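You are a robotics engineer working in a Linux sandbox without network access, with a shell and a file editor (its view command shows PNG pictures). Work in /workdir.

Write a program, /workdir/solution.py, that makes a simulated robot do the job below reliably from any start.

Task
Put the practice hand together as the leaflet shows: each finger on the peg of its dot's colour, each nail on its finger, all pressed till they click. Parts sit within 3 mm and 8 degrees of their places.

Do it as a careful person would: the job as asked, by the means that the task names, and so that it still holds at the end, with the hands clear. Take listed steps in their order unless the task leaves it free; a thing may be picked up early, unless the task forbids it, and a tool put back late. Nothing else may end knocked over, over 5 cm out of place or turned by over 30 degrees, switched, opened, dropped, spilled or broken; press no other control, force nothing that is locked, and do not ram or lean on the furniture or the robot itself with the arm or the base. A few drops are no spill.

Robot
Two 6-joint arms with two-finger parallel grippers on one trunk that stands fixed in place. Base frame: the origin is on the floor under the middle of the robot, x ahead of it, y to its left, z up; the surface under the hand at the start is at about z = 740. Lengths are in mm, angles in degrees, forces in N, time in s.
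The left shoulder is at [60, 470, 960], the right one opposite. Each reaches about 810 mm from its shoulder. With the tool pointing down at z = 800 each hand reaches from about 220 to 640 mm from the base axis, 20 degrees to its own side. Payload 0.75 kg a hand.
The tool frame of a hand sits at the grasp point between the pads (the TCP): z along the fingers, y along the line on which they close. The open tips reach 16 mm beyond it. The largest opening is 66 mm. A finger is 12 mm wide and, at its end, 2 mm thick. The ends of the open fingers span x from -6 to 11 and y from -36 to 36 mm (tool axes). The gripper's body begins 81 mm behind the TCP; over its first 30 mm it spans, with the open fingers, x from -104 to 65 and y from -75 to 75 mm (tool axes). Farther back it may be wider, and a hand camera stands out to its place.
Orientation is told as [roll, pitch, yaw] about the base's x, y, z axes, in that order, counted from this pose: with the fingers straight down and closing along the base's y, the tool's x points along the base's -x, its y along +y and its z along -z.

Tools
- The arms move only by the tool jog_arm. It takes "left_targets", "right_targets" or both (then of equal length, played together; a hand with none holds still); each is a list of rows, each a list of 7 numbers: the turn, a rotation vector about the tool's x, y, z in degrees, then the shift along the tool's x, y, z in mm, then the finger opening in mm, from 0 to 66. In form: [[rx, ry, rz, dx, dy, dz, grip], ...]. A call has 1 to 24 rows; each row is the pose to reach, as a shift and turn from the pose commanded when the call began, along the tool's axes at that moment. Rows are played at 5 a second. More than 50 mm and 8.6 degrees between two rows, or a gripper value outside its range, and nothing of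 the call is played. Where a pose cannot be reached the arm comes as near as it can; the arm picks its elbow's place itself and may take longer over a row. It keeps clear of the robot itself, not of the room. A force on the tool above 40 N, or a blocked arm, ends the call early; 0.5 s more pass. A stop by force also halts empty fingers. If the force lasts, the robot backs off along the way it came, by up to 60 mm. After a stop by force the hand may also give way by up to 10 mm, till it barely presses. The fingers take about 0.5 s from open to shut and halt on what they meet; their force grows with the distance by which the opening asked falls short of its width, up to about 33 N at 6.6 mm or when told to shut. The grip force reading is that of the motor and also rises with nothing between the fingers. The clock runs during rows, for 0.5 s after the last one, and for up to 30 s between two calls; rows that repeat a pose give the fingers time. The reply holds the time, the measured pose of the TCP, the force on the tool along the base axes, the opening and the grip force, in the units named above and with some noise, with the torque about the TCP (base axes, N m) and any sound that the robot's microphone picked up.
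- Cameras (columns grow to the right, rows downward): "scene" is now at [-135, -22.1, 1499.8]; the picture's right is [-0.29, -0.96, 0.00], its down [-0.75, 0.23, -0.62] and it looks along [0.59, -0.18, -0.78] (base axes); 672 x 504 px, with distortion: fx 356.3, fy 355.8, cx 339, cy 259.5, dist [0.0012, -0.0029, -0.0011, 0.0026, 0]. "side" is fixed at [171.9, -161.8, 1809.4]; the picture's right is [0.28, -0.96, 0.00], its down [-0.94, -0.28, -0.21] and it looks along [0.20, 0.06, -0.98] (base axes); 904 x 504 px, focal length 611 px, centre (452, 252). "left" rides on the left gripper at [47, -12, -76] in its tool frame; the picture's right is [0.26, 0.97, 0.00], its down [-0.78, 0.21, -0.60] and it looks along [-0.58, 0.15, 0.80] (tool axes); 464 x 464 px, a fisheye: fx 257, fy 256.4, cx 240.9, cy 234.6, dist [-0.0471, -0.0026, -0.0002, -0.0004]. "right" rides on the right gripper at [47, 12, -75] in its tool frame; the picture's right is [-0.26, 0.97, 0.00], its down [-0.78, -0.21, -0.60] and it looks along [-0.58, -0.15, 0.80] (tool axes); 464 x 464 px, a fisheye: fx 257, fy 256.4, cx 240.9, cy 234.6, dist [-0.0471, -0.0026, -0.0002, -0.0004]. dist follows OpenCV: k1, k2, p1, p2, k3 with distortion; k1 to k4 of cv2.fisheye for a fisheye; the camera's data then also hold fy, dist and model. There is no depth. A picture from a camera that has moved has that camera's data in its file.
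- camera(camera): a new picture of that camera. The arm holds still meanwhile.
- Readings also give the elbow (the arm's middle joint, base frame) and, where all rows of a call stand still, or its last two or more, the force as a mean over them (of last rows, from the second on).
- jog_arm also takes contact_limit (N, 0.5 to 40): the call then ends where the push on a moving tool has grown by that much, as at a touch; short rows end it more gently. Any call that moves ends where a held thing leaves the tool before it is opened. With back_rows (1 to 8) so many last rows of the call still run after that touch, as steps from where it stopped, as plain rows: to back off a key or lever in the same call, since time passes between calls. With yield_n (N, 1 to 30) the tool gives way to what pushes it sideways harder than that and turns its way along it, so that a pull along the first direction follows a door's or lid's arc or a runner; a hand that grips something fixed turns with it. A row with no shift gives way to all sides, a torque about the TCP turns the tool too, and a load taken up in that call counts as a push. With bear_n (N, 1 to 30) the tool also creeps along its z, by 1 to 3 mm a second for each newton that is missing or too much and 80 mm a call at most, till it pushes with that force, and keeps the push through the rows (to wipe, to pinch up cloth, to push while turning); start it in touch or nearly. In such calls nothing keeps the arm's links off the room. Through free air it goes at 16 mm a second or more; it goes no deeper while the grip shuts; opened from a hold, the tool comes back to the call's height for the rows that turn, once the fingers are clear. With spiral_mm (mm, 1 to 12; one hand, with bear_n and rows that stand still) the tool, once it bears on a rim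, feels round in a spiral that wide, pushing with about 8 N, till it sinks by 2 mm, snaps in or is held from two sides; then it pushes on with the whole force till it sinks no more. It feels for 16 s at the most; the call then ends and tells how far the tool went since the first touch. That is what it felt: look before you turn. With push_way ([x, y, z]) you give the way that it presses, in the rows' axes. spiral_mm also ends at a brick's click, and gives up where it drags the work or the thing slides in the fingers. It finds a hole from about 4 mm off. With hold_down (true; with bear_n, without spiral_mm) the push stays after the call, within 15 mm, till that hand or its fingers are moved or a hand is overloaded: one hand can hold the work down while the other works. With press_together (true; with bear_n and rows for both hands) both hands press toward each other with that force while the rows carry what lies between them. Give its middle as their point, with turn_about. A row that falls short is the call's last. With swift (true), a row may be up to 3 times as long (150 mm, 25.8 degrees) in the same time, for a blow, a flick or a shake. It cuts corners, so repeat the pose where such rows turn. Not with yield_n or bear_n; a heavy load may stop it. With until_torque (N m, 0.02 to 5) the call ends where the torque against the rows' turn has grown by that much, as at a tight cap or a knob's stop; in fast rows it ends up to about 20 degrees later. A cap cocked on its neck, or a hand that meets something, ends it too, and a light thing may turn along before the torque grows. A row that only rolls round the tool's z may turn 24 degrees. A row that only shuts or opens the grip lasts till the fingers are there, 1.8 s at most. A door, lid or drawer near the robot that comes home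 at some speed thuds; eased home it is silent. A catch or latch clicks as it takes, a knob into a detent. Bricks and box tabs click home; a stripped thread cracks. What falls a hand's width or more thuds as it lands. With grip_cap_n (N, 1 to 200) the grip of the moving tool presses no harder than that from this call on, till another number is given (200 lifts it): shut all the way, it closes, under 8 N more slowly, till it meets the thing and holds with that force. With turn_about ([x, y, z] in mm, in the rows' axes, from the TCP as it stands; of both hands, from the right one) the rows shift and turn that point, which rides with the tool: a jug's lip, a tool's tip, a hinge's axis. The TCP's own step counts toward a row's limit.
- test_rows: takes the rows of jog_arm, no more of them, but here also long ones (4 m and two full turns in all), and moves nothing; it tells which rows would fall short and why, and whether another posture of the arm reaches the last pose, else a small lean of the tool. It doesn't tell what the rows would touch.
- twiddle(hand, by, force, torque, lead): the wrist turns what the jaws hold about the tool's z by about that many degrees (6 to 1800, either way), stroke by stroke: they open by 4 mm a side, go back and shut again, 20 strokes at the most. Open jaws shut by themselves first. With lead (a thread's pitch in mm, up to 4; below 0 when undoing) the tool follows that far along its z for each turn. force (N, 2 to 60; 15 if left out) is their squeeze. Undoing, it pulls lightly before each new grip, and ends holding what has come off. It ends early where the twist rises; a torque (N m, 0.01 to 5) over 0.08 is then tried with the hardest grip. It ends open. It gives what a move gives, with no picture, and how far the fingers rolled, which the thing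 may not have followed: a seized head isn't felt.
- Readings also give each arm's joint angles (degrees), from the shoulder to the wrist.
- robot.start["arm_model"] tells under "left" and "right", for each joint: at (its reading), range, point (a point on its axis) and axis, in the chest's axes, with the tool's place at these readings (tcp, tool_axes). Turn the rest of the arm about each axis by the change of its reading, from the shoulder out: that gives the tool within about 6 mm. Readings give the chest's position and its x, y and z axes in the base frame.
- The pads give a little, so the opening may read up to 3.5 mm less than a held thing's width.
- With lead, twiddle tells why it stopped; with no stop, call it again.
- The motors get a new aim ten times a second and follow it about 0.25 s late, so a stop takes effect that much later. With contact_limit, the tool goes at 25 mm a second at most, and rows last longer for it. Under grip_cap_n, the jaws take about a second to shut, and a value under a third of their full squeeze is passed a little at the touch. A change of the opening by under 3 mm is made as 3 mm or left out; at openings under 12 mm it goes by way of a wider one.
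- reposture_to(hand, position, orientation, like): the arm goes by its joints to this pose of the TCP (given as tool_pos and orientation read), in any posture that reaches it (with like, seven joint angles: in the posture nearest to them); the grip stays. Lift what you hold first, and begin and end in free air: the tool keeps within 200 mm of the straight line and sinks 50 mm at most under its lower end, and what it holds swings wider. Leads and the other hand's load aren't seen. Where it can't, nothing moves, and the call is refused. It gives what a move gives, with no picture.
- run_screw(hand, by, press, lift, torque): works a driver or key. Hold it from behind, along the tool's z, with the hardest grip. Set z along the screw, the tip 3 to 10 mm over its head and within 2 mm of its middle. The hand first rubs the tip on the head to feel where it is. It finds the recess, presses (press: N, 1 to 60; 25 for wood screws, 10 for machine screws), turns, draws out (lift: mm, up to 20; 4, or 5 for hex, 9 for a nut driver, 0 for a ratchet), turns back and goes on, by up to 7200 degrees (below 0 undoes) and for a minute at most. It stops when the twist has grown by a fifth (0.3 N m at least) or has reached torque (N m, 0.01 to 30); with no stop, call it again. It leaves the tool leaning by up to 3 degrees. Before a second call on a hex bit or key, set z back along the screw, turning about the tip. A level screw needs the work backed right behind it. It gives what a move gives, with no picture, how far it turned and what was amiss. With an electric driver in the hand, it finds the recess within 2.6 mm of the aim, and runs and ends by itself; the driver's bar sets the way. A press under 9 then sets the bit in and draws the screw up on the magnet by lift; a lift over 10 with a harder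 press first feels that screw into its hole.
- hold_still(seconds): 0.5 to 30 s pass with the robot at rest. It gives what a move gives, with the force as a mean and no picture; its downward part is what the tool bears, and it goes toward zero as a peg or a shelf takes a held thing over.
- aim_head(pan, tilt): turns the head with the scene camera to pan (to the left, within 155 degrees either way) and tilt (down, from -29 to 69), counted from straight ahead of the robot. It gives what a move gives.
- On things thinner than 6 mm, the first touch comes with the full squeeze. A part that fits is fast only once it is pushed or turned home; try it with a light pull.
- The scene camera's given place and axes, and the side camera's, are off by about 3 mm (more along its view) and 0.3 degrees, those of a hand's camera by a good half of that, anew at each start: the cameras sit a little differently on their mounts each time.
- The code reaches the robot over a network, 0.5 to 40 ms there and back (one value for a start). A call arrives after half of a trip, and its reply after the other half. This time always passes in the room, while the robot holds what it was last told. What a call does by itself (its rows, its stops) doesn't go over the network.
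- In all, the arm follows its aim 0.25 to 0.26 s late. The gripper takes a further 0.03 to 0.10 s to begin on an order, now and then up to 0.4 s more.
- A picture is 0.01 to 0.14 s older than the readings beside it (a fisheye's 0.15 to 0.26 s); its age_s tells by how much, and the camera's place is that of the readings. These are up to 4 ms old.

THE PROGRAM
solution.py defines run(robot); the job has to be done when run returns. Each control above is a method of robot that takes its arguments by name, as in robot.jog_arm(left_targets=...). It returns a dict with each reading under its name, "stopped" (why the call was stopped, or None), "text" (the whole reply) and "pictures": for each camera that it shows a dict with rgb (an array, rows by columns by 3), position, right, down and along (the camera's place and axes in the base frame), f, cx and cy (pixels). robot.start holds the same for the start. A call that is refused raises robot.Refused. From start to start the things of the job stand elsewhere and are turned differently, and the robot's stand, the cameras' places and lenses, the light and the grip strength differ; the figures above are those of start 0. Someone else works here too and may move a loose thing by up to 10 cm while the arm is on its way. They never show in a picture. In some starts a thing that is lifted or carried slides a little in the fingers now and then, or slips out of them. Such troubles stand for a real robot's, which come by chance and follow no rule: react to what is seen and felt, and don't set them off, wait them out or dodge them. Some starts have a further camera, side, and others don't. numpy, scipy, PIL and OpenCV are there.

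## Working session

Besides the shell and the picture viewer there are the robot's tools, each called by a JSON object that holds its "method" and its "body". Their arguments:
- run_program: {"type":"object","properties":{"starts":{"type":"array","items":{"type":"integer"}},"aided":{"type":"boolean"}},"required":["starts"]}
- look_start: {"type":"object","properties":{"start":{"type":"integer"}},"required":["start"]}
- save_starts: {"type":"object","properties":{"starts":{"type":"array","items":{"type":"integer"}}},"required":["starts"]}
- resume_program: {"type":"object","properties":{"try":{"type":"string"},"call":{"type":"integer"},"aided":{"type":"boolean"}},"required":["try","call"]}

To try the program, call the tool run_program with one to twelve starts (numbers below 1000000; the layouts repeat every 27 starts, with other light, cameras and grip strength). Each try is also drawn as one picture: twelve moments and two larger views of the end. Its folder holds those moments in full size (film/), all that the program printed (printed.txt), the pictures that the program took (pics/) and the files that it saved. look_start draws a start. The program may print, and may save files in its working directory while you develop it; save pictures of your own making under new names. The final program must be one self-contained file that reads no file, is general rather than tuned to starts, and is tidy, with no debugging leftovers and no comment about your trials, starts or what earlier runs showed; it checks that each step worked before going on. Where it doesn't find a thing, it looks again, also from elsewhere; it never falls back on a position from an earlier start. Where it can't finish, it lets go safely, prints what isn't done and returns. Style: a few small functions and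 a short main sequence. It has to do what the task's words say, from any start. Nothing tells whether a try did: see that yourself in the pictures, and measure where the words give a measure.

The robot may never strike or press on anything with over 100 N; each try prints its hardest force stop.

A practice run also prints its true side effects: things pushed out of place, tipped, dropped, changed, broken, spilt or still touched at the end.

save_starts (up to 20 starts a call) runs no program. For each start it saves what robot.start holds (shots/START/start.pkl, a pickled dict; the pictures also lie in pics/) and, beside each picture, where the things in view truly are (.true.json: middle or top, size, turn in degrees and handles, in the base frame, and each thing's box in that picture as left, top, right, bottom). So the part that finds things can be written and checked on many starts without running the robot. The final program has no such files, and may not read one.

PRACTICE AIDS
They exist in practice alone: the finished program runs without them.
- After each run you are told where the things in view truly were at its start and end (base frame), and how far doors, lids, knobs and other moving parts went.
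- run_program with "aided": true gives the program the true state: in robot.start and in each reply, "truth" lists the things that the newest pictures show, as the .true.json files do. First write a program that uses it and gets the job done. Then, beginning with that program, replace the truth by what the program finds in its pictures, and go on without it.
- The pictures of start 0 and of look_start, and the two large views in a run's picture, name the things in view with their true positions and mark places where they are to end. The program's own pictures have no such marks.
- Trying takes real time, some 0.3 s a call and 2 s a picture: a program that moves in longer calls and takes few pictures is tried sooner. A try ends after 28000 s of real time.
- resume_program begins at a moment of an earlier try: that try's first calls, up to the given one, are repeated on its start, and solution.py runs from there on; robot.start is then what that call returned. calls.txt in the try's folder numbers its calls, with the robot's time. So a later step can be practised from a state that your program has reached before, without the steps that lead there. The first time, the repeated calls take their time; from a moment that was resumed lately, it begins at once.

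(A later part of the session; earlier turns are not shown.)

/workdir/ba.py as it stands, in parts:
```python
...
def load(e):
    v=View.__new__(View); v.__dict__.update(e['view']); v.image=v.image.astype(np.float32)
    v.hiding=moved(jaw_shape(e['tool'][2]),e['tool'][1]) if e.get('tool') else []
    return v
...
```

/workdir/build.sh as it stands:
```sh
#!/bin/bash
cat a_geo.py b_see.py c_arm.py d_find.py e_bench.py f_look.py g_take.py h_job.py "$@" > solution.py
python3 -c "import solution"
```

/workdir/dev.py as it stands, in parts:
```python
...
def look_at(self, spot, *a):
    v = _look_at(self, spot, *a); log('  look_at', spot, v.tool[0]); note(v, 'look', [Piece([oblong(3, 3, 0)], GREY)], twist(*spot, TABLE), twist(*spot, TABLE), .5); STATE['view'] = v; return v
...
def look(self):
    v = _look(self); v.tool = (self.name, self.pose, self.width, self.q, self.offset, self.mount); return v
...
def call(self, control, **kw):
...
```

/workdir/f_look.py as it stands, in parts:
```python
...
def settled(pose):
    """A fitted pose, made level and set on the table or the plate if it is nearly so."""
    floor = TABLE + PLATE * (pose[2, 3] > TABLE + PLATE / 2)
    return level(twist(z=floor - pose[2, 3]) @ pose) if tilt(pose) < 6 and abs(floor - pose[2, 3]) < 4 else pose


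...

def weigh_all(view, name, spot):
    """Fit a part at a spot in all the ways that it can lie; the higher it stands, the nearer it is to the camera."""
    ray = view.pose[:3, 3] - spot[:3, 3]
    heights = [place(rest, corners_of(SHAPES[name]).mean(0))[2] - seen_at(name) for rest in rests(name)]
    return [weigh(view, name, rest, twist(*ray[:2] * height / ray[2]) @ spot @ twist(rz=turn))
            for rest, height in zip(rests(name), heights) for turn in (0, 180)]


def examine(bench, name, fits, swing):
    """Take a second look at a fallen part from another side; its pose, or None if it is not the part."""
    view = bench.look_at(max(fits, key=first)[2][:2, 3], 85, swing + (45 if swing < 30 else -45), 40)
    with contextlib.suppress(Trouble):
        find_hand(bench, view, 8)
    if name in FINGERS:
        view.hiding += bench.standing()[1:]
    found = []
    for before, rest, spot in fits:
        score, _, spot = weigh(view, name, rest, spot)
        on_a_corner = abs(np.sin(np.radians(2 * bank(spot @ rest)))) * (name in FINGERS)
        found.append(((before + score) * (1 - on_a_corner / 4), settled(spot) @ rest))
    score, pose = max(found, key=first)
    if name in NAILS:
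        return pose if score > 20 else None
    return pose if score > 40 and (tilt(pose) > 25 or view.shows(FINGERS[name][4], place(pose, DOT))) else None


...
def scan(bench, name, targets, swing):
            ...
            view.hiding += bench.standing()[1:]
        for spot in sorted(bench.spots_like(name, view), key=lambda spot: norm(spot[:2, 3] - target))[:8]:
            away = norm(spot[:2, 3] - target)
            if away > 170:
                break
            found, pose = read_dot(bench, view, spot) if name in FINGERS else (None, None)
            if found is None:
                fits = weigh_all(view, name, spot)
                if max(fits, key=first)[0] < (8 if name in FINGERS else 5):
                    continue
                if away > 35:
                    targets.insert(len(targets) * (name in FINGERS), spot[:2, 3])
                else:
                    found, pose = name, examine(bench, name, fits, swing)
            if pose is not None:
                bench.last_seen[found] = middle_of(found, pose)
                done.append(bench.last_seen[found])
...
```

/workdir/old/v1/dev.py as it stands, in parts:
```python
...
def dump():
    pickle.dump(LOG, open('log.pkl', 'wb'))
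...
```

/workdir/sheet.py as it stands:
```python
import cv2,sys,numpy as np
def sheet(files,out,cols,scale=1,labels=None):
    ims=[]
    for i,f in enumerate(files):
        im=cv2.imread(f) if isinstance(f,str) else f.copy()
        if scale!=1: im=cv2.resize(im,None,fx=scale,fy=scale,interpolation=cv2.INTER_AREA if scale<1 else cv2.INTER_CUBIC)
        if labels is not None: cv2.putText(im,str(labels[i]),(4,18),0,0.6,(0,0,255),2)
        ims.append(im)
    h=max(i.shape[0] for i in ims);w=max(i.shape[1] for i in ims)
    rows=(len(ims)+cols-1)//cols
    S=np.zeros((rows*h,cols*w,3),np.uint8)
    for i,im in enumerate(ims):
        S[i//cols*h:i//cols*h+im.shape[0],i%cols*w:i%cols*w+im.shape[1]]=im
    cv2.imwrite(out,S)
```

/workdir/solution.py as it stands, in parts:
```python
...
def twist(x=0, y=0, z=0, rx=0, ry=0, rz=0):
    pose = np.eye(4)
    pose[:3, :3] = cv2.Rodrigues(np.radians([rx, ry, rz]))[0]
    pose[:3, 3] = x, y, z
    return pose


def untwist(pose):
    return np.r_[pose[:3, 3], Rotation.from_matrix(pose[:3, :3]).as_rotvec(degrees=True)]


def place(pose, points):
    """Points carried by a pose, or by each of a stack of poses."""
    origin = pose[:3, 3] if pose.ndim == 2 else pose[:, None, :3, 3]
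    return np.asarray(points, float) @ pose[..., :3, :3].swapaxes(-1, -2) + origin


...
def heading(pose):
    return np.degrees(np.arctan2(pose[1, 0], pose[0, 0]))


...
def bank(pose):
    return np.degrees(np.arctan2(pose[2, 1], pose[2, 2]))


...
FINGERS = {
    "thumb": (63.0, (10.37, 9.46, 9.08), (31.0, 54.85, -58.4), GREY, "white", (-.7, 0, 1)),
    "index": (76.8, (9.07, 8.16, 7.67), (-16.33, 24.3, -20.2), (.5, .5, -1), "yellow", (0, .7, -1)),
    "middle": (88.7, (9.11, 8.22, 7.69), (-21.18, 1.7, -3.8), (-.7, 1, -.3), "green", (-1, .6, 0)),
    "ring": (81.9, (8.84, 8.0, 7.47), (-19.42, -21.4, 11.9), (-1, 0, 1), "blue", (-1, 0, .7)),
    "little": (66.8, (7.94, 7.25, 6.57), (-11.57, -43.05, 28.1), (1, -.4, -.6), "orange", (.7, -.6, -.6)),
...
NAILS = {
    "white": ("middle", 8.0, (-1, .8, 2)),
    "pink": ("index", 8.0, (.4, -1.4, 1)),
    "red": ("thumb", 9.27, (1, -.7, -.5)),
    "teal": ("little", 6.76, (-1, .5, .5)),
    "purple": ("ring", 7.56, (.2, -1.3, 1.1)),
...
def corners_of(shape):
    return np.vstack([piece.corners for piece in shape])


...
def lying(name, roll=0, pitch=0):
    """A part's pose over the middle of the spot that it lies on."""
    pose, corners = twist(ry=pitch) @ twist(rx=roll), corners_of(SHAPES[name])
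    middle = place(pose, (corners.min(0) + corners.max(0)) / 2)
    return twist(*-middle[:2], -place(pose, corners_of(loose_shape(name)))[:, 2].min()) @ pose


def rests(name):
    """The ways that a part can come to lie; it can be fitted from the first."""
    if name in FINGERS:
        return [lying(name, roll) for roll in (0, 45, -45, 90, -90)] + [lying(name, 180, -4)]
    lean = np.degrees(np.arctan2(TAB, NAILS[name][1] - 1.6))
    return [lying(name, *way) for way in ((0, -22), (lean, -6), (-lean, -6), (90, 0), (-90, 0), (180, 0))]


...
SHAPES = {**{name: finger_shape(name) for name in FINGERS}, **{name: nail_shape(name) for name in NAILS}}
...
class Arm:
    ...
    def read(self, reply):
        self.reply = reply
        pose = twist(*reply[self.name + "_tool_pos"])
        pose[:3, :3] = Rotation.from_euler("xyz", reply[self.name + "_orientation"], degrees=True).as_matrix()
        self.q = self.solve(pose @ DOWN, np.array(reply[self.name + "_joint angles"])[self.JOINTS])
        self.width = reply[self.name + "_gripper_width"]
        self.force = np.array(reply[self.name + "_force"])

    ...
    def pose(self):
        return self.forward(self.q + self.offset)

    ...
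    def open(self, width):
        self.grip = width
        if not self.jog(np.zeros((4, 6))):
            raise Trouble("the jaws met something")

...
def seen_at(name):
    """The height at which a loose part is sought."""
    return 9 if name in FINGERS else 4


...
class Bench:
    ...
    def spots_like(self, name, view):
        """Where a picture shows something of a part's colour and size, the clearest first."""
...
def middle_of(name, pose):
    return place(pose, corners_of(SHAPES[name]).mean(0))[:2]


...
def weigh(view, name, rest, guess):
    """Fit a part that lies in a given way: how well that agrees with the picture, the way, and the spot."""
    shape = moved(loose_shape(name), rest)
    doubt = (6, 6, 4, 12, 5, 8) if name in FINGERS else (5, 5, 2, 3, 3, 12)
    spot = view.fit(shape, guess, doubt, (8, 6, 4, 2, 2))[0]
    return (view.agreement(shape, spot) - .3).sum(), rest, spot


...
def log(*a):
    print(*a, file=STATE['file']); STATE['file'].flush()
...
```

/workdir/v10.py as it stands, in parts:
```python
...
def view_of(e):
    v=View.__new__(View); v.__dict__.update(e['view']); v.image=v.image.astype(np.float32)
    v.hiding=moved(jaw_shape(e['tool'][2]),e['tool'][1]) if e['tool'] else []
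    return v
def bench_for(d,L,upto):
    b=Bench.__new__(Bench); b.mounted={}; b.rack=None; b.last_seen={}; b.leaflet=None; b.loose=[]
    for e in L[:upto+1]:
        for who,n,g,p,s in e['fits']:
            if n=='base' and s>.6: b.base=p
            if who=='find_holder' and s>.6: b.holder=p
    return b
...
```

```bash
cd /workdir && cat ov.py zoom.py; sed -n 1135,1175p runs/046_start2003/log.txt | grep -v ' mv ' | cut -c1-170; python3 zoom.py runs/046_start2003 'i in (130,133,134,135,136,159,160,173,174)' 3
```

```text
import sys,glob
from sheet import sheet
f=sorted(glob.glob(sys.argv[1]+'/ov_*.jpg'))
if len(sys.argv)>2: f=[x for x in f if eval(sys.argv[2],dict(i=int(x.split('ov_')[1][:3]),t=x.split('ov_')[1][4:-4]))]
cols=int(sys.argv[3]) if len(sys.argv)>3 else 4
sheet(f,'view/a.png',cols,min(1,1800/cols/928),[x.split('ov_')[1][:-4] for x in f])
import sys,glob,cv2
from sheet import sheet
f=sorted(glob.glob(sys.argv[1]+'/ov_*.jpg'))
f=[x for x in f if eval(sys.argv[2],dict(i=int(x.split('ov_')[1][:3]),t=x.split('ov_')[1][4:-4]))]
x0,y0,x1,y1=eval(sys.argv[4]) if len(sys.argv)>4 else (300,280,600,680)
cols=int(sys.argv[3]);k=min(2,1800/cols/(x1-x0))
sheet([cv2.resize(cv2.imread(x)[y0:y1,x0:x1],None,fx=k,fy=k,interpolation=cv2.INTER_CUBIC) for x in f],'view/a.png',cols,1,[x.split('ov_')[1][:-4] for x in f])
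  look_at [ 501.04 -499.62] right
   [174] look other 0.50 n10 [0. 0. 0. 0. 0. 0.]
   [174] find_hand base 0.94 n145 [-0.78  0.26 -0.65 -0.09 -0.24 -0.11]
   [174] find_hand base 0.93 n145 [ 0.   -0.03  0.08 -0.05 -0.14  0.07]
   at None []
  look_at [ 500. -500.] right
   [175] look other 0.50 n8 [0. 0. 0. 0. 0. 0.]
  look_at [ 500. -500.] right
   [176] look other 0.50 n8 [0. 0. 0. 0. 0. 0.]
examine red call 709 clock 1361.9 real 1370
   fits [(15, 0), (8, 180), (7, 40), (4, 39)]
  look_at [ 503.5  -497.32] right
   [177] look other 0.50 n10 [0. 0. 0. 0. 0. 0.]
   [177] find_hand base 0.99 n181 [-1.14  0.64  2.18  0.07  0.17  0.15]
   [177] find_hand base 0.98 n181 [-0.01  0.    0.13  0.03  0.08 -0.  ]
   [177] examine other 0.36 n34 [ 0.  0.  0.  0. -0.  0.]
   at [ 498.5 -501.3  747.3    0.   -22.  -146.7] []
   at [ 498.5 -501.3  747.3    0.   -22.  -146.7] []
pick_up red right call 711 clock 1365.5 real 1374
   [178] refit other 1.00 n48 [ 0.97  1.3  -0.12  0.    0.    3.46]
   [178] refit other 1.00 n48 [ 0.    0.03 -0.01  0.48 -0.13  0.42]
   [179] refit other 1.00 n54 [ 0.83  1.3   0.39  0.   -0.01  3.65]
   [179] refit other 1.00 n54 [ 0.12  0.02 -0.1   0.71 -0.95  0.71]
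take_hold right call 716 clock 1374.1 real 1381
   width 17.9 off [ 0.53 -1.03  0.33  0.24  0.01 -0.04]
lower_into_place red call 725 clock 1393.4 real 1396
```

View /workdir/view/a.png

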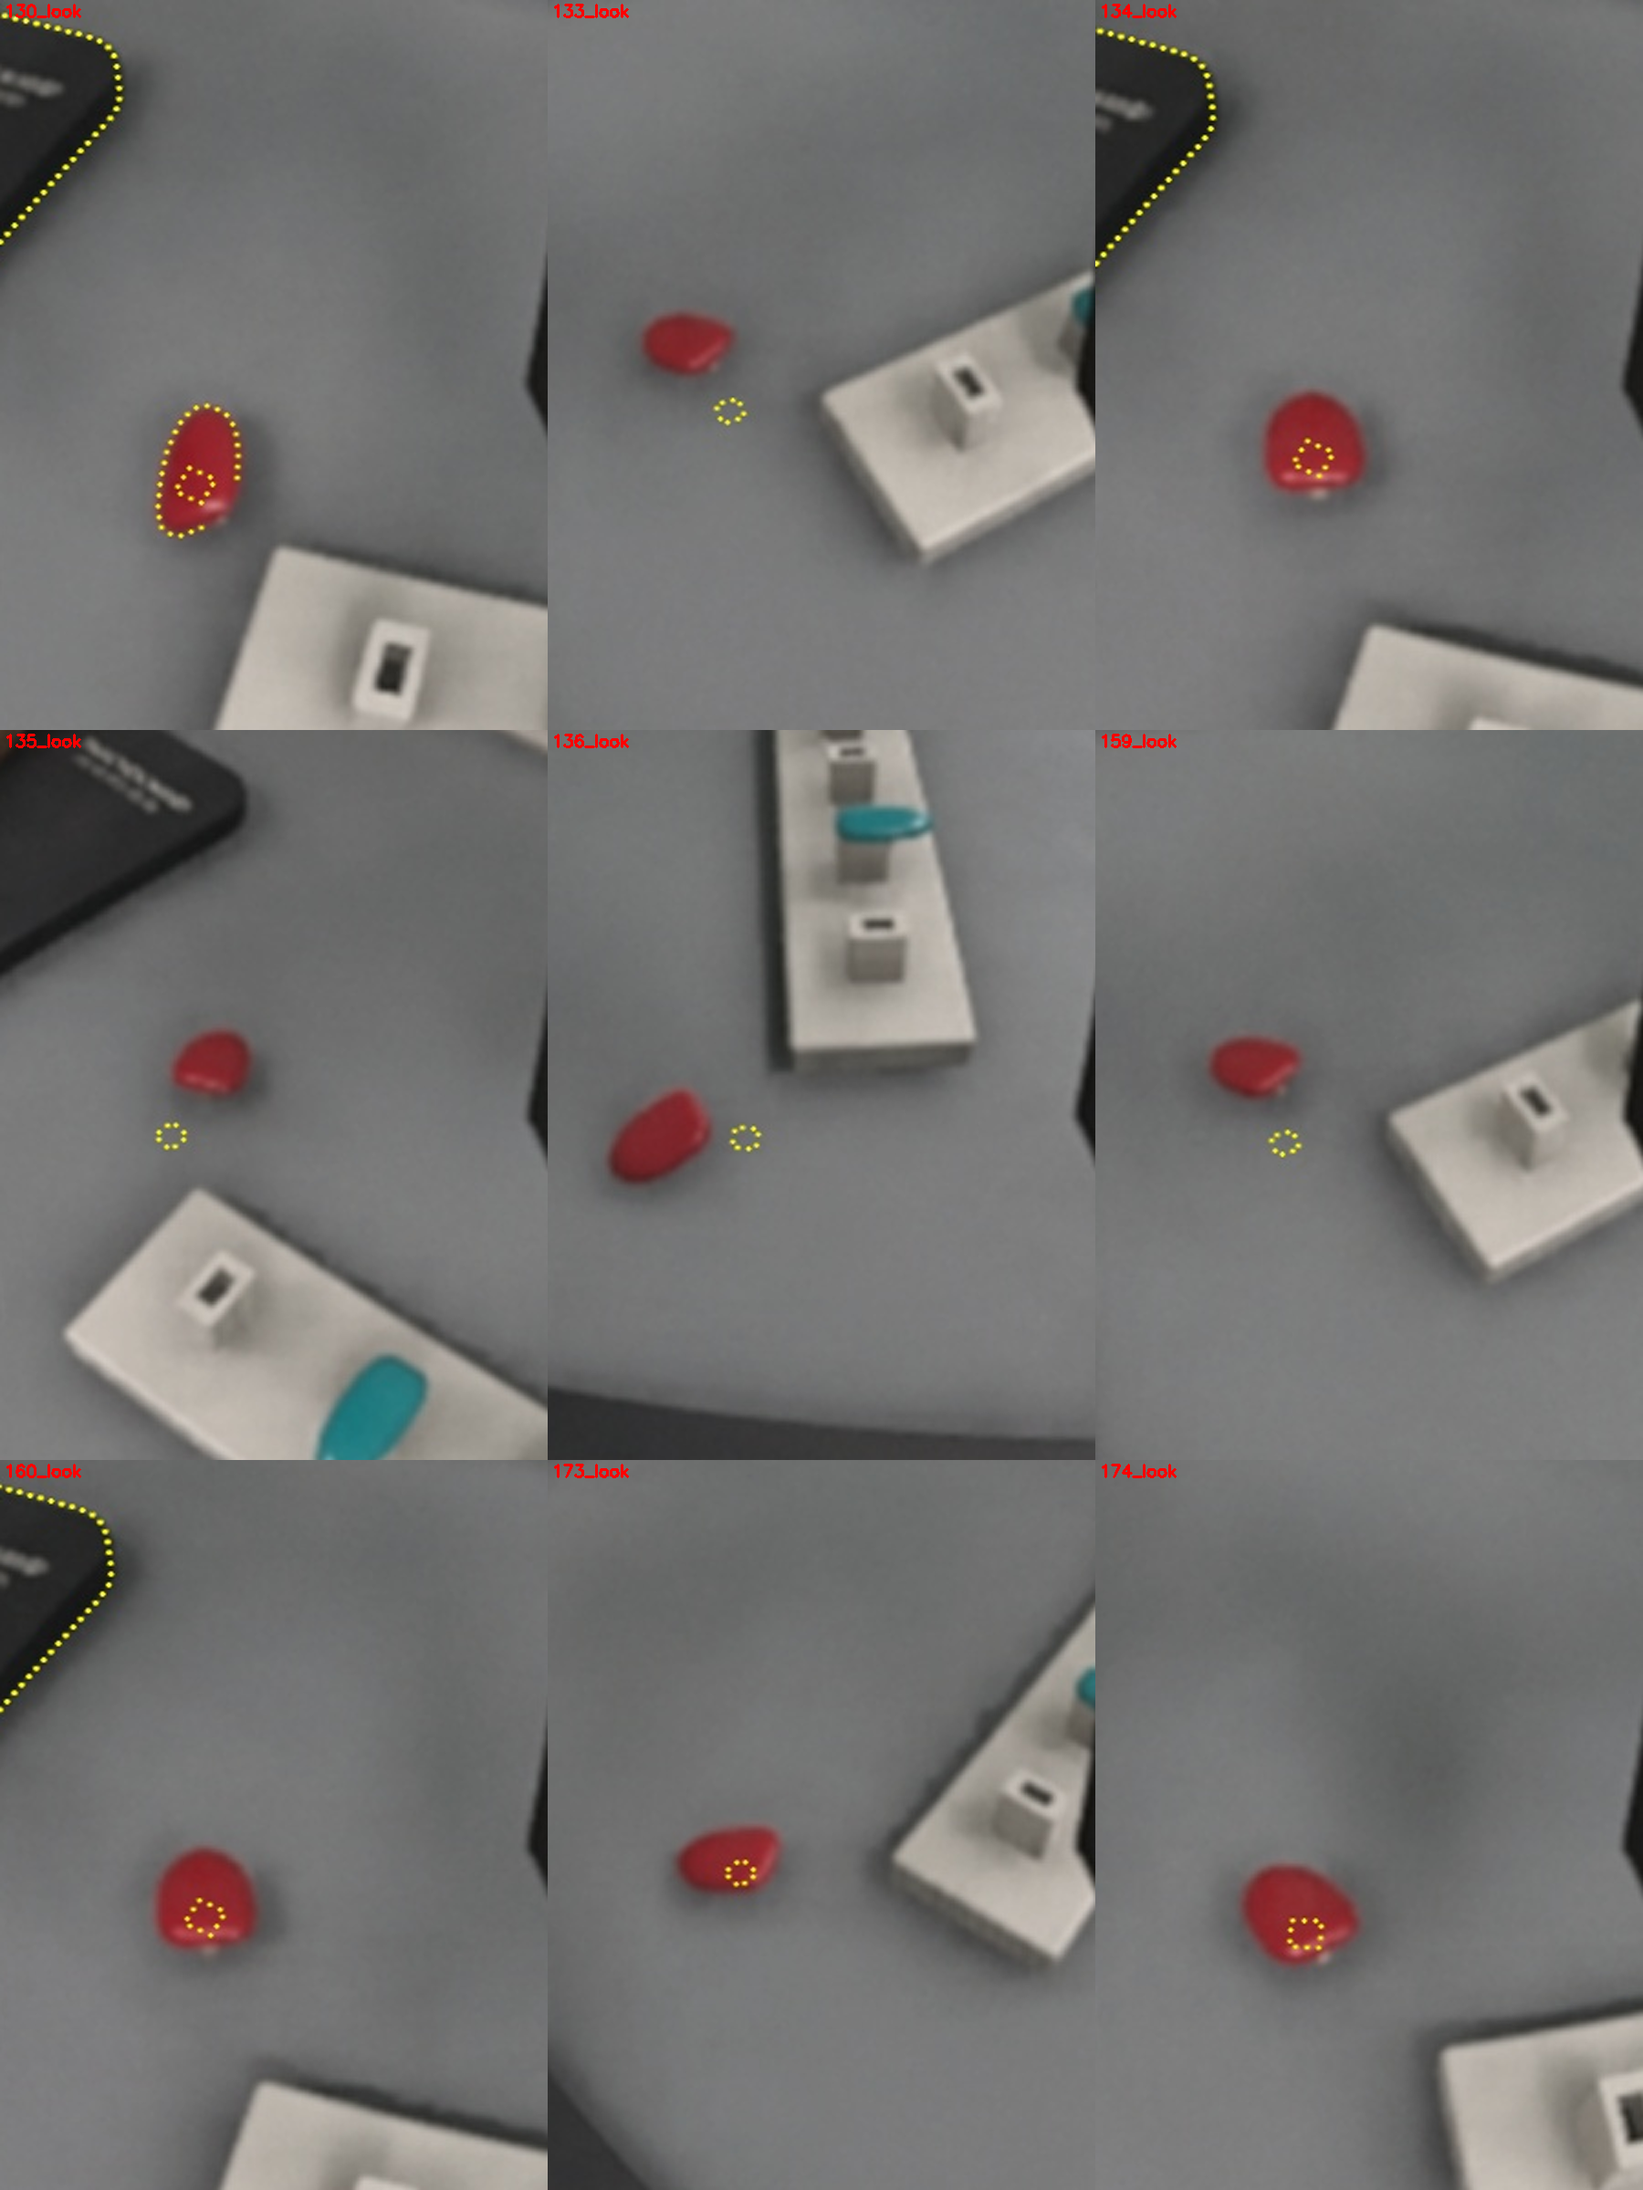

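```bash
cd /workdir && cat v10.py; echo ------; cat v16.py
```

```text
import pickle,glob,re,sys,numpy as np
from solution import *
def view_of(e):
    v=View.__new__(View); v.__dict__.update(e['view']); v.image=v.image.astype(np.float32)
    v.hiding=moved(jaw_shape(e['tool'][2]),e['tool'][1]) if e['tool'] else []
    return v
def bench_for(d,L,upto):
    b=Bench.__new__(Bench); b.mounted={}; b.rack=None; b.last_seen={}; b.leaflet=None; b.loose=[]
    for e in L[:upto+1]:
        for who,n,g,p,s in e['fits']:
            if n=='base' and s>.6: b.base=p
            if who=='find_holder' and s>.6: b.holder=p
    return b
cases=[]
for d in sorted(glob.glob('runs/039_*')+glob.glob('runs/040_*')):
    L=pickle.load(open(d+'/log.pkl','rb')); txt=open(d+'/log.txt').read()
    name=re.search(r'RESULT (\w+)',txt).group(1)
    for i,e in enumerate(L):
        for who,n,g,p,s in e['fits']:
            if who=='examine': cases.append((d,L,i-1,name,p,True)); cases.append((d,L,i,name,p,True))
extra={'runs/039_start1000':(94,'white',twist(399,-80,748,rz=60)@twist(rx=90)),'runs/039_start1004':(29,'purple',twist(222,-362,744,rx=180)),'runs/039_start1006':(59,'red',twist(385,-338,744,rx=180))}
for d,(i,n,p) in extra.items(): cases.append((d,pickle.load(open(d+'/log.pkl','rb')),i,n,p,False))
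res=[]
if __name__=='__main__':
  for d,L,i,name,p,known in cases:
    b=bench_for(d,L,i); b.last_seen={name:0}; v=view_of(L[i]); mid=middle_of(name,p)
    sp=b.spots_like(name,v); ds=[norm(s[:2,3]-mid) for s in sp]
    line=f'{d[5:]} {i} {name} bank {bank(p):.0f} n{len(sp)} '
    if ds and min(ds)<15:
        s=sp[int(np.argmin(ds))]
        fits=sorted((weigh(v,name,r,s@twist(rz=t)) for r in rests(name) for t in (0,180)),key=first)[::-1]
        line+=f'rank {np.argmin(ds)} d {min(ds):.0f} '+str([(round(f[0]),round(bank(f[2]@f[1])),round(norm(untwist(inv(p)@f[2]@f[1])[3:]))) for f in fits[:3]])
    else: line+='NO SPOT'
    if 'NO' in line or not known: print(line)
    else: res.append((name,len(sp),np.argmin(ds),fits[0][0],fits[0][0]-fits[1][0] if norm(untwist(inv(p)@fits[0][2]@fits[0][1])[3:])<12 else -1))
  r=np.array([x[1:] for x in res]); w=np.array([x[0]=='white' for x in res])
  print('white n',r[w,0].mean(),'rank',r[w,1].mean(),r[w,1].max(),'other n',r[~w,0].mean(),'wrong',(r[w,3]<0).sum(),(r[~w,3]<0).sum(),'close',(r[:,3]<5).sum(),'score',r[:,2].mean(),np.sort(r[:,2])[:6].round())
------
from v10 import view_of, bench_for
import solution as S
from solution import *
import pickle,glob,re,sys,os
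if not os.path.exists('/tmp/fpairs.pkl'):
    P=[]
    for d in sorted(glob.glob('runs/04[1235]_*')):
        L=pickle.load(open(d+'/log.pkl','rb')); txt=open(d+'/log.txt').read(); name=re.search(r'locate (\w+)',txt).group(1)
        for m in re.finditer(r'\[(\d+)\] examine .*\n   at \[.*?\] \[\(\[(.*?)\], (.*?), (.*?)\)\]',txt):
            i=int(m.group(1)); p=[f[3] for f in L[i]['fits'] if f[0]=='examine'][0]
            b=bench_for(d,L,i); b.holder=twist(300,-2000,770); b.last_seen={name:0}; v1,v2=view_of(L[i-1]),view_of(L[i]); sp=b.spots_like(name,v1)
            if not sp: continue
            s=min(sp,key=lambda s:norm(s[:2,3]-middle_of(name,p)))
            for v in (v1,v2): v.hiding+=b.standing()[1:]
            P.append((d[5:],i,name,p,s,v1,v2,eval(m.group(2)),float(m.group(4))))
    pickle.dump(P,open('/tmp/fpairs.pkl','wb'))
P=pickle.load(open('/tmp/fpairs.pkl','rb'))
for d,i,name,p,s,v1,v2,c,t in P:
    F=[]
    for before,rest,spot in weigh_all(v1,name,s):
        score,_,spot=weigh(v2,name,rest,spot)
        F.append(((before+score)*(1-abs(np.sin(np.radians(2*bank(spot@rest))))/4),settled(spot)@rest))
    F.sort(key=first,reverse=True); q=F[0][1]
    other=next(f for f in F if norm(untwist(inv(q)@f[1])[3:])>30)
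    print(d,i,name,'true',t,'old %.0f'%tilt(p),'new %.0f bank %.0f z %.1f'%(tilt(q),bank(q),place(q,corners_of(SHAPES[name]))[:,2].min()),'score %.0f next %.0f (%.0f)'%(F[0][0],other[0],bank(other[1])),'WRONG' if abs(tilt(q)-t)>20 else '',flush=True)
```

```bash
cd /workdir && ./build.sh && cat > v17.py <<'EOF'
from v10 import view_of, bench_for
import solution as S
from solution import *
import pickle,time
d='runs/046_start2003'; L=pickle.load(open(d+'/log.pkl','rb')); name='red'
p=[f[3] for f in L[179]['fits']][0]@lying('red',0,-22)
print(untwist(p))
for i in (133,134,135,136,159,160,173,174,175,176,177):
    b=bench_for(d,L,i); b.last_seen={name:0}; v=view_of(L[i])
    sp=b.spots_like(name,v); s=min(sp,key=lambda s:norm(s[:2,3]-middle_of(name,p)))
    ray=v.pose[:3,3]-s[:3,3]
    out=[]
    for turns in ((0,180),range(0,360,60),range(0,360,45)):
        F=[]
        for rest in rests(name):
            h=place(rest, corners_of(SHAPES[name]).mean(0))[2]-seen_at(name)
            F+= [weigh(v,name,rest,twist(*ray[:2]*h/ray[2])@s@twist(rz=t)) for t in turns]
        F.sort(key=first,reverse=True)
        out.append([(round(f[0]),round(bank(f[2]@f[1])),round(heading(f[2]))) for f in F[:2]])
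    print(i,s[:2,3],round(heading(s)),out, 'true', round(weigh(v,name,rests(name)[0],p@inv(rests(name)[0]))[0]))
EOF
python3 v17.py
```

```text
[ 493.72055448 -503.55445484  754.84167573  -28.24008171   -8.21499723
 -145.2430057 ]
133 [ 502. -502.] 90 [[(6, 0, 99), (-3, -90, 80)], [(15, -1, -150), (6, 0, 99)], [(13, -1, -143), (6, 0, 99)]] true 8
134 [ 500. -498.] 0 [[(28, -1, -151), (-4, -39, 10)], [(30, 1, -144), (28, -1, -151)], [(34, 0, -146), (28, -1, -151)]] true 16
135 [ 500. -498.] 0 [[(5, -40, -175), (-2, -1, -169)], [(10, 1, -138), (5, -40, -175)], [(18, 1, -143), (5, -40, -175)]] true 6
136 [ 502. -500.] 90 [[(4, 1, 81), (1, -180, 70)], [(27, -1, -150), (12, 179, -132)], [(24, -1, -148), (21, -1, -154)]] true 15
159 [ 502. -502.] 90 [[(5, 0, 98), (-3, -90, 77)], [(15, -1, -151), (5, 0, 98)], [(11, 0, -143), (7, -1, -158)]] true 6
160 [ 500. -498.] 0 [[(25, -1, -152), (-3, -39, 7)], [(27, 1, -145), (25, -1, -152)], [(30, 0, -146), (25, -1, -152)]] true 15
173 [ 502. -502.] 90 [[(14, 0, 92), (2, -39, 87)], [(23, -1, -150), (14, 0, 92)], [(20, -1, -147), (14, 0, 92)]] true 12
174 [ 500. -498.] 0 [[(23, -2, -152), (-8, 0, 4)], [(26, 0, -144), (23, -2, -152)], [(30, 0, -146), (23, -2, -152)]] true 17
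175 [ 500. -498.] 0 [[(3, -1, -160), (-2, 39, 5)], [(4, 1, -136), (4, 90, -60)], [(19, 0, -145), (3, -1, -160)]] true 7
176 [ 502. -500.] 66 [[(14, 0, -142), (9, 180, -133)], [(21, -1, -152), (14, 0, -142)], [(26, -1, -150), (14, 0, -142)]] true 11
177 [ 504. -500.] 90 [[(15, 179, -127), (4, -39, 68)], [(37, -1, -148), (24, 179, -132)], [(38, -1, -147), (30, -1, -151)]] true 24
```

```bash
cd /workdir && cp -r old/v6 /tmp/x 2>/dev/null; mkdir -p old/v7 && cp ?_*.py dev.py old/v7/ && python3 - <<'EOF'
import re
s=open('f_look.py').read()
old=s[s.index('def weigh_all'):s.index('def examine')]
new='''def weigh_all(view, name, spot):
    """The best fits of a part at a spot, of all the ways that it can lie and be turned."""
    ray, fits = view.pose[:3, 3] - spot[:3, 3], []
    for rest, turn in itertools.product(rests(name), range(0, 360, 180 if name in FINGERS else 45)):
        height = place(rest, corners_of(SHAPES[name]).mean(0))[2] - seen_at(name)
        fits.append(weigh(view, name, rest, twist(*ray[:2] * height / ray[2]) @ spot @ twist(rz=turn)))
    return sorted(fits, key=first, reverse=True)[:16]


'''
s=s.replace(old,new).replace("bench.look_at(max(fits, key=first)[2][:2, 3]","bench.look_at(fits[0][2][:2, 3]").replace("if max(fits, key=first)[0] < (8 if name in FINGERS else 5):","if fits[0][0] < (8 if name in FINGERS else 5):")
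open('f_look.py','w').write(s)
EOF
./build.sh; cat > v18.py <<'EOF'
from v10 import view_of, bench_for
import solution as S
from solution import *
import pickle,glob,re,sys,os,time
if not os.path.exists('/tmp/npairs.pkl'):
    P=[]
    for d in sorted(glob.glob('runs/039_*')+glob.glob('runs/040_*')+glob.glob('runs/044_*')+glob.glob('runs/046_*')):
        txt=open(d+'/log.txt').read(); L=None
        for m in re.finditer(r'examine (\w+) call.*\n(?:(?!  look_at).*\n)*  look_at.*\n   \[(\d+)\] look.*\n(?:(?!   at ).*\n)*   at (.*)',txt):
            name,i=m.group(1),int(m.group(2))
            if name not in NAILS: continue
            L=L or pickle.load(open(d+'/log.pkl','rb'))
            p=[f[3] for f in L[i]['fits'] if f[0]=='examine']; p=p[0] if p else None
            b=bench_for(d,L,i); b.last_seen={name:0}; v1,v2=view_of(L[i-1]),view_of(L[i]); sp=b.spots_like(name,v1)
            if not sp: continue
            at=L[i]['fits'][0][3][:2,3]
            s=min(sp,key=lambda s:norm(s[:2,3]-at))
            if norm(s[:2,3]-at)>20: continue
            P.append((d[5:],i,name,p,s,v1,v2,m.group(3)[-40:]))
    pickle.dump(P,open('/tmp/npairs.pkl','wb'))
P=pickle.load(open('/tmp/npairs.pkl','rb'))
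for d,i,name,p,s,v1,v2,t in P[int(sys.argv[1])::2]:
    F=[]; t0=time.process_time(); W=weigh_all(v1,name,s); dt=time.process_time()-t0
    for before,rest,spot in W:
        score,_,spot=weigh(v2,name,rest,spot)
        F.append((before+score,settled(spot)@rest))
    F.sort(key=first,reverse=True); q=F[0][1]
    other=next((f for f in F if norm(untwist(inv(q)@f[1])[3:])>30),F[0])
    print(d,i,name,'old',None if p is None else '%.0f'%bank(p),'new bank %.0f'%bank(q),'diff',None if p is None else '%.0f'%norm(untwist(inv(q)@p)[3:]),'first %.0f score %.0f next %.0f (%.0f)'%(W[0][0],F[0][0],other[0],bank(other[1])),'%.1fs'%dt,t[-12:],flush=True)
EOF
timeout 100 python3 v18.py 0 > /tmp/o0.txt; (python3 v18.py 0 > /tmp/o0.txt & python3 v18.py 1 > /tmp/o1.txt; wait); sort /tmp/o0.txt /tmp/o1.txt
```

```text
039_start1000 14 white old -45 new bank -45 diff 0 first 26 score 57 next 17 (180) 0.8s , 56.0, 44)]
039_start1000 18 white old 0 new bank 0 diff 1 first 20 score 53 next 13 (180) 0.8s , 39.0, 22)]
039_start1000 25 white old -45 new bank -45 diff 0 first 22 score 58 next 17 (180) 0.7s , 53.0, 44)]
039_start1000 29 white old 0 new bank 0 diff 1 first 22 score 57 next 24 (180) 0.8s , 39.0, 22)]
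039_start1000 35 white old 180 new bank 180 diff 1 first 33 score 76 next 53 (-45) 0.7s 154.0, 180)]
039_start1000 39 white old 90 new bank 90 diff 0 first 24 score 61 next 48 (-90) 0.7s , -3.0, 90)]
039_start1000 43 white old 45 new bank 45 diff 0 first 18 score 44 next 29 (0) 0.8s  -53.0, 44)]
039_start1000 47 white old 0 new bank 0 diff 0 first 21 score 53 next 30 (45) 0.7s  -62.0, 22)]
039_start1000 56 white old 180 new bank 180 diff 0 first 27 score 69 next 20 (0) 0.8s 133.0, 180)]
039_start1000 63 white old 180 new bank 180 diff 1 first 37 score 74 next 36 (-45) 0.7s 159.0, 180)]
039_start1000 67 white old 90 new bank 90 diff 0 first 15 score 38 next 24 (-90) 0.7s , 59.0, 90)]
039_start1000 71 white old 45 new bank 45 diff 0 first 11 score 40 next 15 (45) 0.7s  -23.0, 44)]
039_start1000 75 white old 0 new bank 0 diff 0 first 23 score 54 next 26 (45) 0.7s  -31.0, 22)]
039_start1000 81 white old 180 new bank 180 diff 0 first 35 score 80 next 22 (-45) 0.7s -66.0, 180)]
039_start1000 86 white old 180 new bank 180 diff 1 first 32 score 64 next 30 (-45) 0.7s -80.0, 180)]
039_start1000 91 white old 180 new bank 180 diff 1 first 21 score 48 next 17 (-45) 0.7s -84.0, 180)]
039_start1002 15 teal old 180 new bank 180 diff 1 first 23 score 39 next 21 (0) 0.7s -81.0, 180)]
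039_start1002 19 teal old 180 new bank 180 diff 1 first 23 score 64 next 44 (0) 0.7s -93.0, 180)]
039_start1002 23 teal old 90 new bank 90 diff 0 first 17 score 43 next 20 (-90) 0.7s  180.0, 90)]
039_start1002 27 teal old 90 new bank 90 diff 0 first 13 score 32 next 16 (90) 0.7s  180.0, 90)]
039_start1002 31 teal old 90 new bank 90 diff 0 first 15 score 37 next 19 (-90) 0.7s  180.0, 90)]
039_start1004 14 purple old 0 new bank 0 diff 1 first 25 score 54 next 36 (47) 0.7s -101.0, 22)]
039_start1004 20 purple old 180 new bank 180 diff 0 first 38 score 77 next 52 (-47) 0.7s 105.0, 180)]
039_start1004 25 purple old 180 new bank 180 diff 4 first 32 score 40 next 34 (0) 0.7s -56.0, 180)]
039_start1006 14 red old 0 new bank 0 diff 3 first 21 score 56 next 30 (180) 0.7s  -66.0, 22)]
039_start1006 18 red old 0 new bank 0 diff 3 first 24 score 57 next 39 (180) 0.8s  -65.0, 22)]
039_start1006 24 red old 0 new bank 0 diff 1 first 25 score 64 next 25 (-39) 0.7s  -11.0, 22)]
039_start1006 28 red old 0 new bank 0 diff 0 first 28 score 72 next 31 (-39) 0.8s , 25.0, 22)]
039_start1006 34 red old 180 new bank 180 diff 1 first 34 score 85 next 54 (0) 0.7s 179.0, 180)]
039_start1006 38 red old 90 new bank 90 diff 0 first 13 score 32 next 28 (-39) 0.8s ], 0.0, 90)]
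039_start1006 42 red old 39 new bank 39 diff 0 first 34 score 72 next 21 (0) 0.7s  -25.0, 36)]
039_start1006 46 red old 0 new bank 0 diff 1 first 26 score 64 next 37 (180) 0.8s  -35.0, 22)]
040_start1000 14 white old 45 new bank 45 diff 0 first 18 score 38 next 23 (90) 0.8s , 27.0, 41)]
040_start1000 18 white old 0 new bank 0 diff 0 first 19 score 47 next 10 (0) 0.8s  126.0, 22)]
040_start1000 25 white old 180 new bank 180 diff 0 first 33 score 75 next 39 (-45) 0.8s 141.0, 180)]
040_start1000 30 white old 180 new bank 180 diff 0 first 40 score 85 next 39 (-45) 0.8s 144.0, 180)]
040_start1000 34 white old 90 new bank 90 diff 0 first 19 score 51 next 39 (-90) 0.7s ], 0.0, 90)]
040_start1000 38 white old 45 new bank 45 diff 0 first 14 score 41 next 21 (0) 0.7s  -57.0, 44)]
040_start1000 42 white old 0 new bank 0 diff 0 first 26 score 60 next 32 (45) 0.7s  -61.0, 22)]
040_start1000 50 white old 180 new bank 180 diff 0 first 27 score 72 next 14 (-45) 0.8s 123.0, 180)]
040_start1000 54 white old 180 new bank 180 diff 0 first 34 score 76 next 21 (45) 0.7s -94.0, 180)]
040_start1000 58 white old 180 new bank 180 diff 0 first 30 score 64 next 26 (0) 0.8s  85.0, 180)]
040_start1000 62 white old 180 new bank 180 diff 0 first 33 score 67 next 29 (0) 0.8s  89.0, 180)]
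040_start1000 66 white old 90 new bank 90 diff 0 first 20 score 40 next 22 (-90) 0.8s  180.0, 90)]
040_start1000 70 white old 45 new bank 45 diff 0 first 25 score 50 next 17 (-45) 0.7s , 98.0, 44)]
040_start1000 75 white old 0 new bank 0 diff 0 first 21 score 54 next 4 (0) 0.8s , 88.0, 22)]
040_start1000 79 white old 0 new bank 0 diff 0 first 22 score 51 next 7 (0) 0.7s , 94.0, 22)]
040_start1000 85 white old 0 new bank 0 diff 0 first 28 score 54 next 25 (45) 0.7s  -56.0, 22)]
040_start1002 15 teal old 51 new bank 51 diff 1 first 17 score 44 next 32 (-51) 0.7s , 79.0, 48)]
040_start1004 14 purple old -47 new bank -47 diff 0 first 14 score 34 next 24 (47) 0.7s  -97.0, 45)]
040_start1004 18 purple old 0 new bank 0 diff 0 first 27 score 65 next 40 (47) 0.7s  -65.0, 22)]
040_start1004 22 purple old 0 new bank 0 diff 0 first 28 score 63 next 37 (47) 0.7s  -71.0, 22)]
040_start1004 26 purple old 0 new bank 0 diff 0 first 28 score 59 next 41 (47) 0.7s  -72.0, 22)]
040_start1004 36 purple old 180 new bank 180 diff 0 first 28 score 66 next 27 (0) 0.7s , 8.0, 180)]
040_start1004 44 purple old 180 new bank 180 diff 0 first 39 score 86 next 40 (0) 0.7s , 9.0, 180)]
040_start1006 15 red old 180 new bank 180 diff 0 first 34 score 67 next 37 (0) 0.7s 170.0, 180)]
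040_start1006 19 red old 180 new bank 180 diff 0 first 30 score 78 next 46 (0) 0.7s 180.0, 180)]
040_start1006 23 red old 180 new bank 180 diff 0 first 28 score 77 next 46 (0) 0.7s 179.0, 180)]
040_start1006 29 red old 90 new bank 90 diff 0 first 21 score 45 next 24 (-90) 0.7s  -91.0, 90)]
040_start1006 33 red old 39 new bank 39 diff 0 first 33 score 74 next 30 (0) 0.7s -116.0, 36)]
040_start1006 37 red old 0 new bank 0 diff 0 first 29 score 70 next 34 (180) 0.7s -124.0, 22)]
040_start1006 43 red old -39 new bank -39 diff 0 first 24 score 59 next 18 (39) 0.7s  -14.0, 36)]
040_start1006 47 red old -39 new bank -39 diff 0 first 21 score 59 next 16 (0) 0.7s , 12.0, 36)]
040_start1006 51 red old 0 new bank 0 diff 0 first 29 score 69 next 25 (180) 0.7s , -4.0, 22)]
040_start1006 58 red old 180 new bank 180 diff 0 first 34 score 78 next 30 (-39) 0.7s 178.0, 180)]
040_start1006 62 red old 180 new bank 180 diff 0 first 31 score 86 next 41 (0) 0.7s -60.0, 180)]
040_start1006 66 red old None new bank -90 diff None first 12 score 23 next 11 (90) 0.7s , -1.0, 90)]
046_start2003 118 red old 180 new bank 180 diff 1 first 38 score 87 next 46 (0) 0.7s     69.6] []
046_start2003 124 red old 180 new bank 180 diff 0 first 30 score 67 next 20 (-39) 0.7s     76.2] []
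046_start2003 130 red old 39 new bank 39 diff 0 first 21 score 44 next 14 (-39) 0.7s   -156.1] []
046_start2003 134 red old None new bank 0 diff None first 13 score 49 next 0 (0) 0.7s None []
046_start2003 160 red old None new bank 0 diff None first 11 score 43 next -2 (0) 0.7s None []
046_start2003 174 red old None new bank 0 diff None first 20 score 53 next 14 (0) 0.7s None []
046_start2003 177 red old 0 new bank 0 diff 1 first 26 score 64 next 35 (180) 0.7s   -146.7] []
046_start2010 101 pink old -90 new bank -90 diff 0 first 16 score 39 next 24 (90) 0.7s     29.7] []
046_start2010 105 pink old -45 new bank -45 diff 0 first 22 score 52 next 21 (0) 0.7s     31. ] []
046_start2010 109 pink old 0 new bank 0 diff 1 first 27 score 66 next 26 (-45) 0.7s     37. ] []
046_start2010 97 pink old 180 new bank 180 diff 0 first 38 score 81 next 21 (-45) 0.7s   -107.4] []
```

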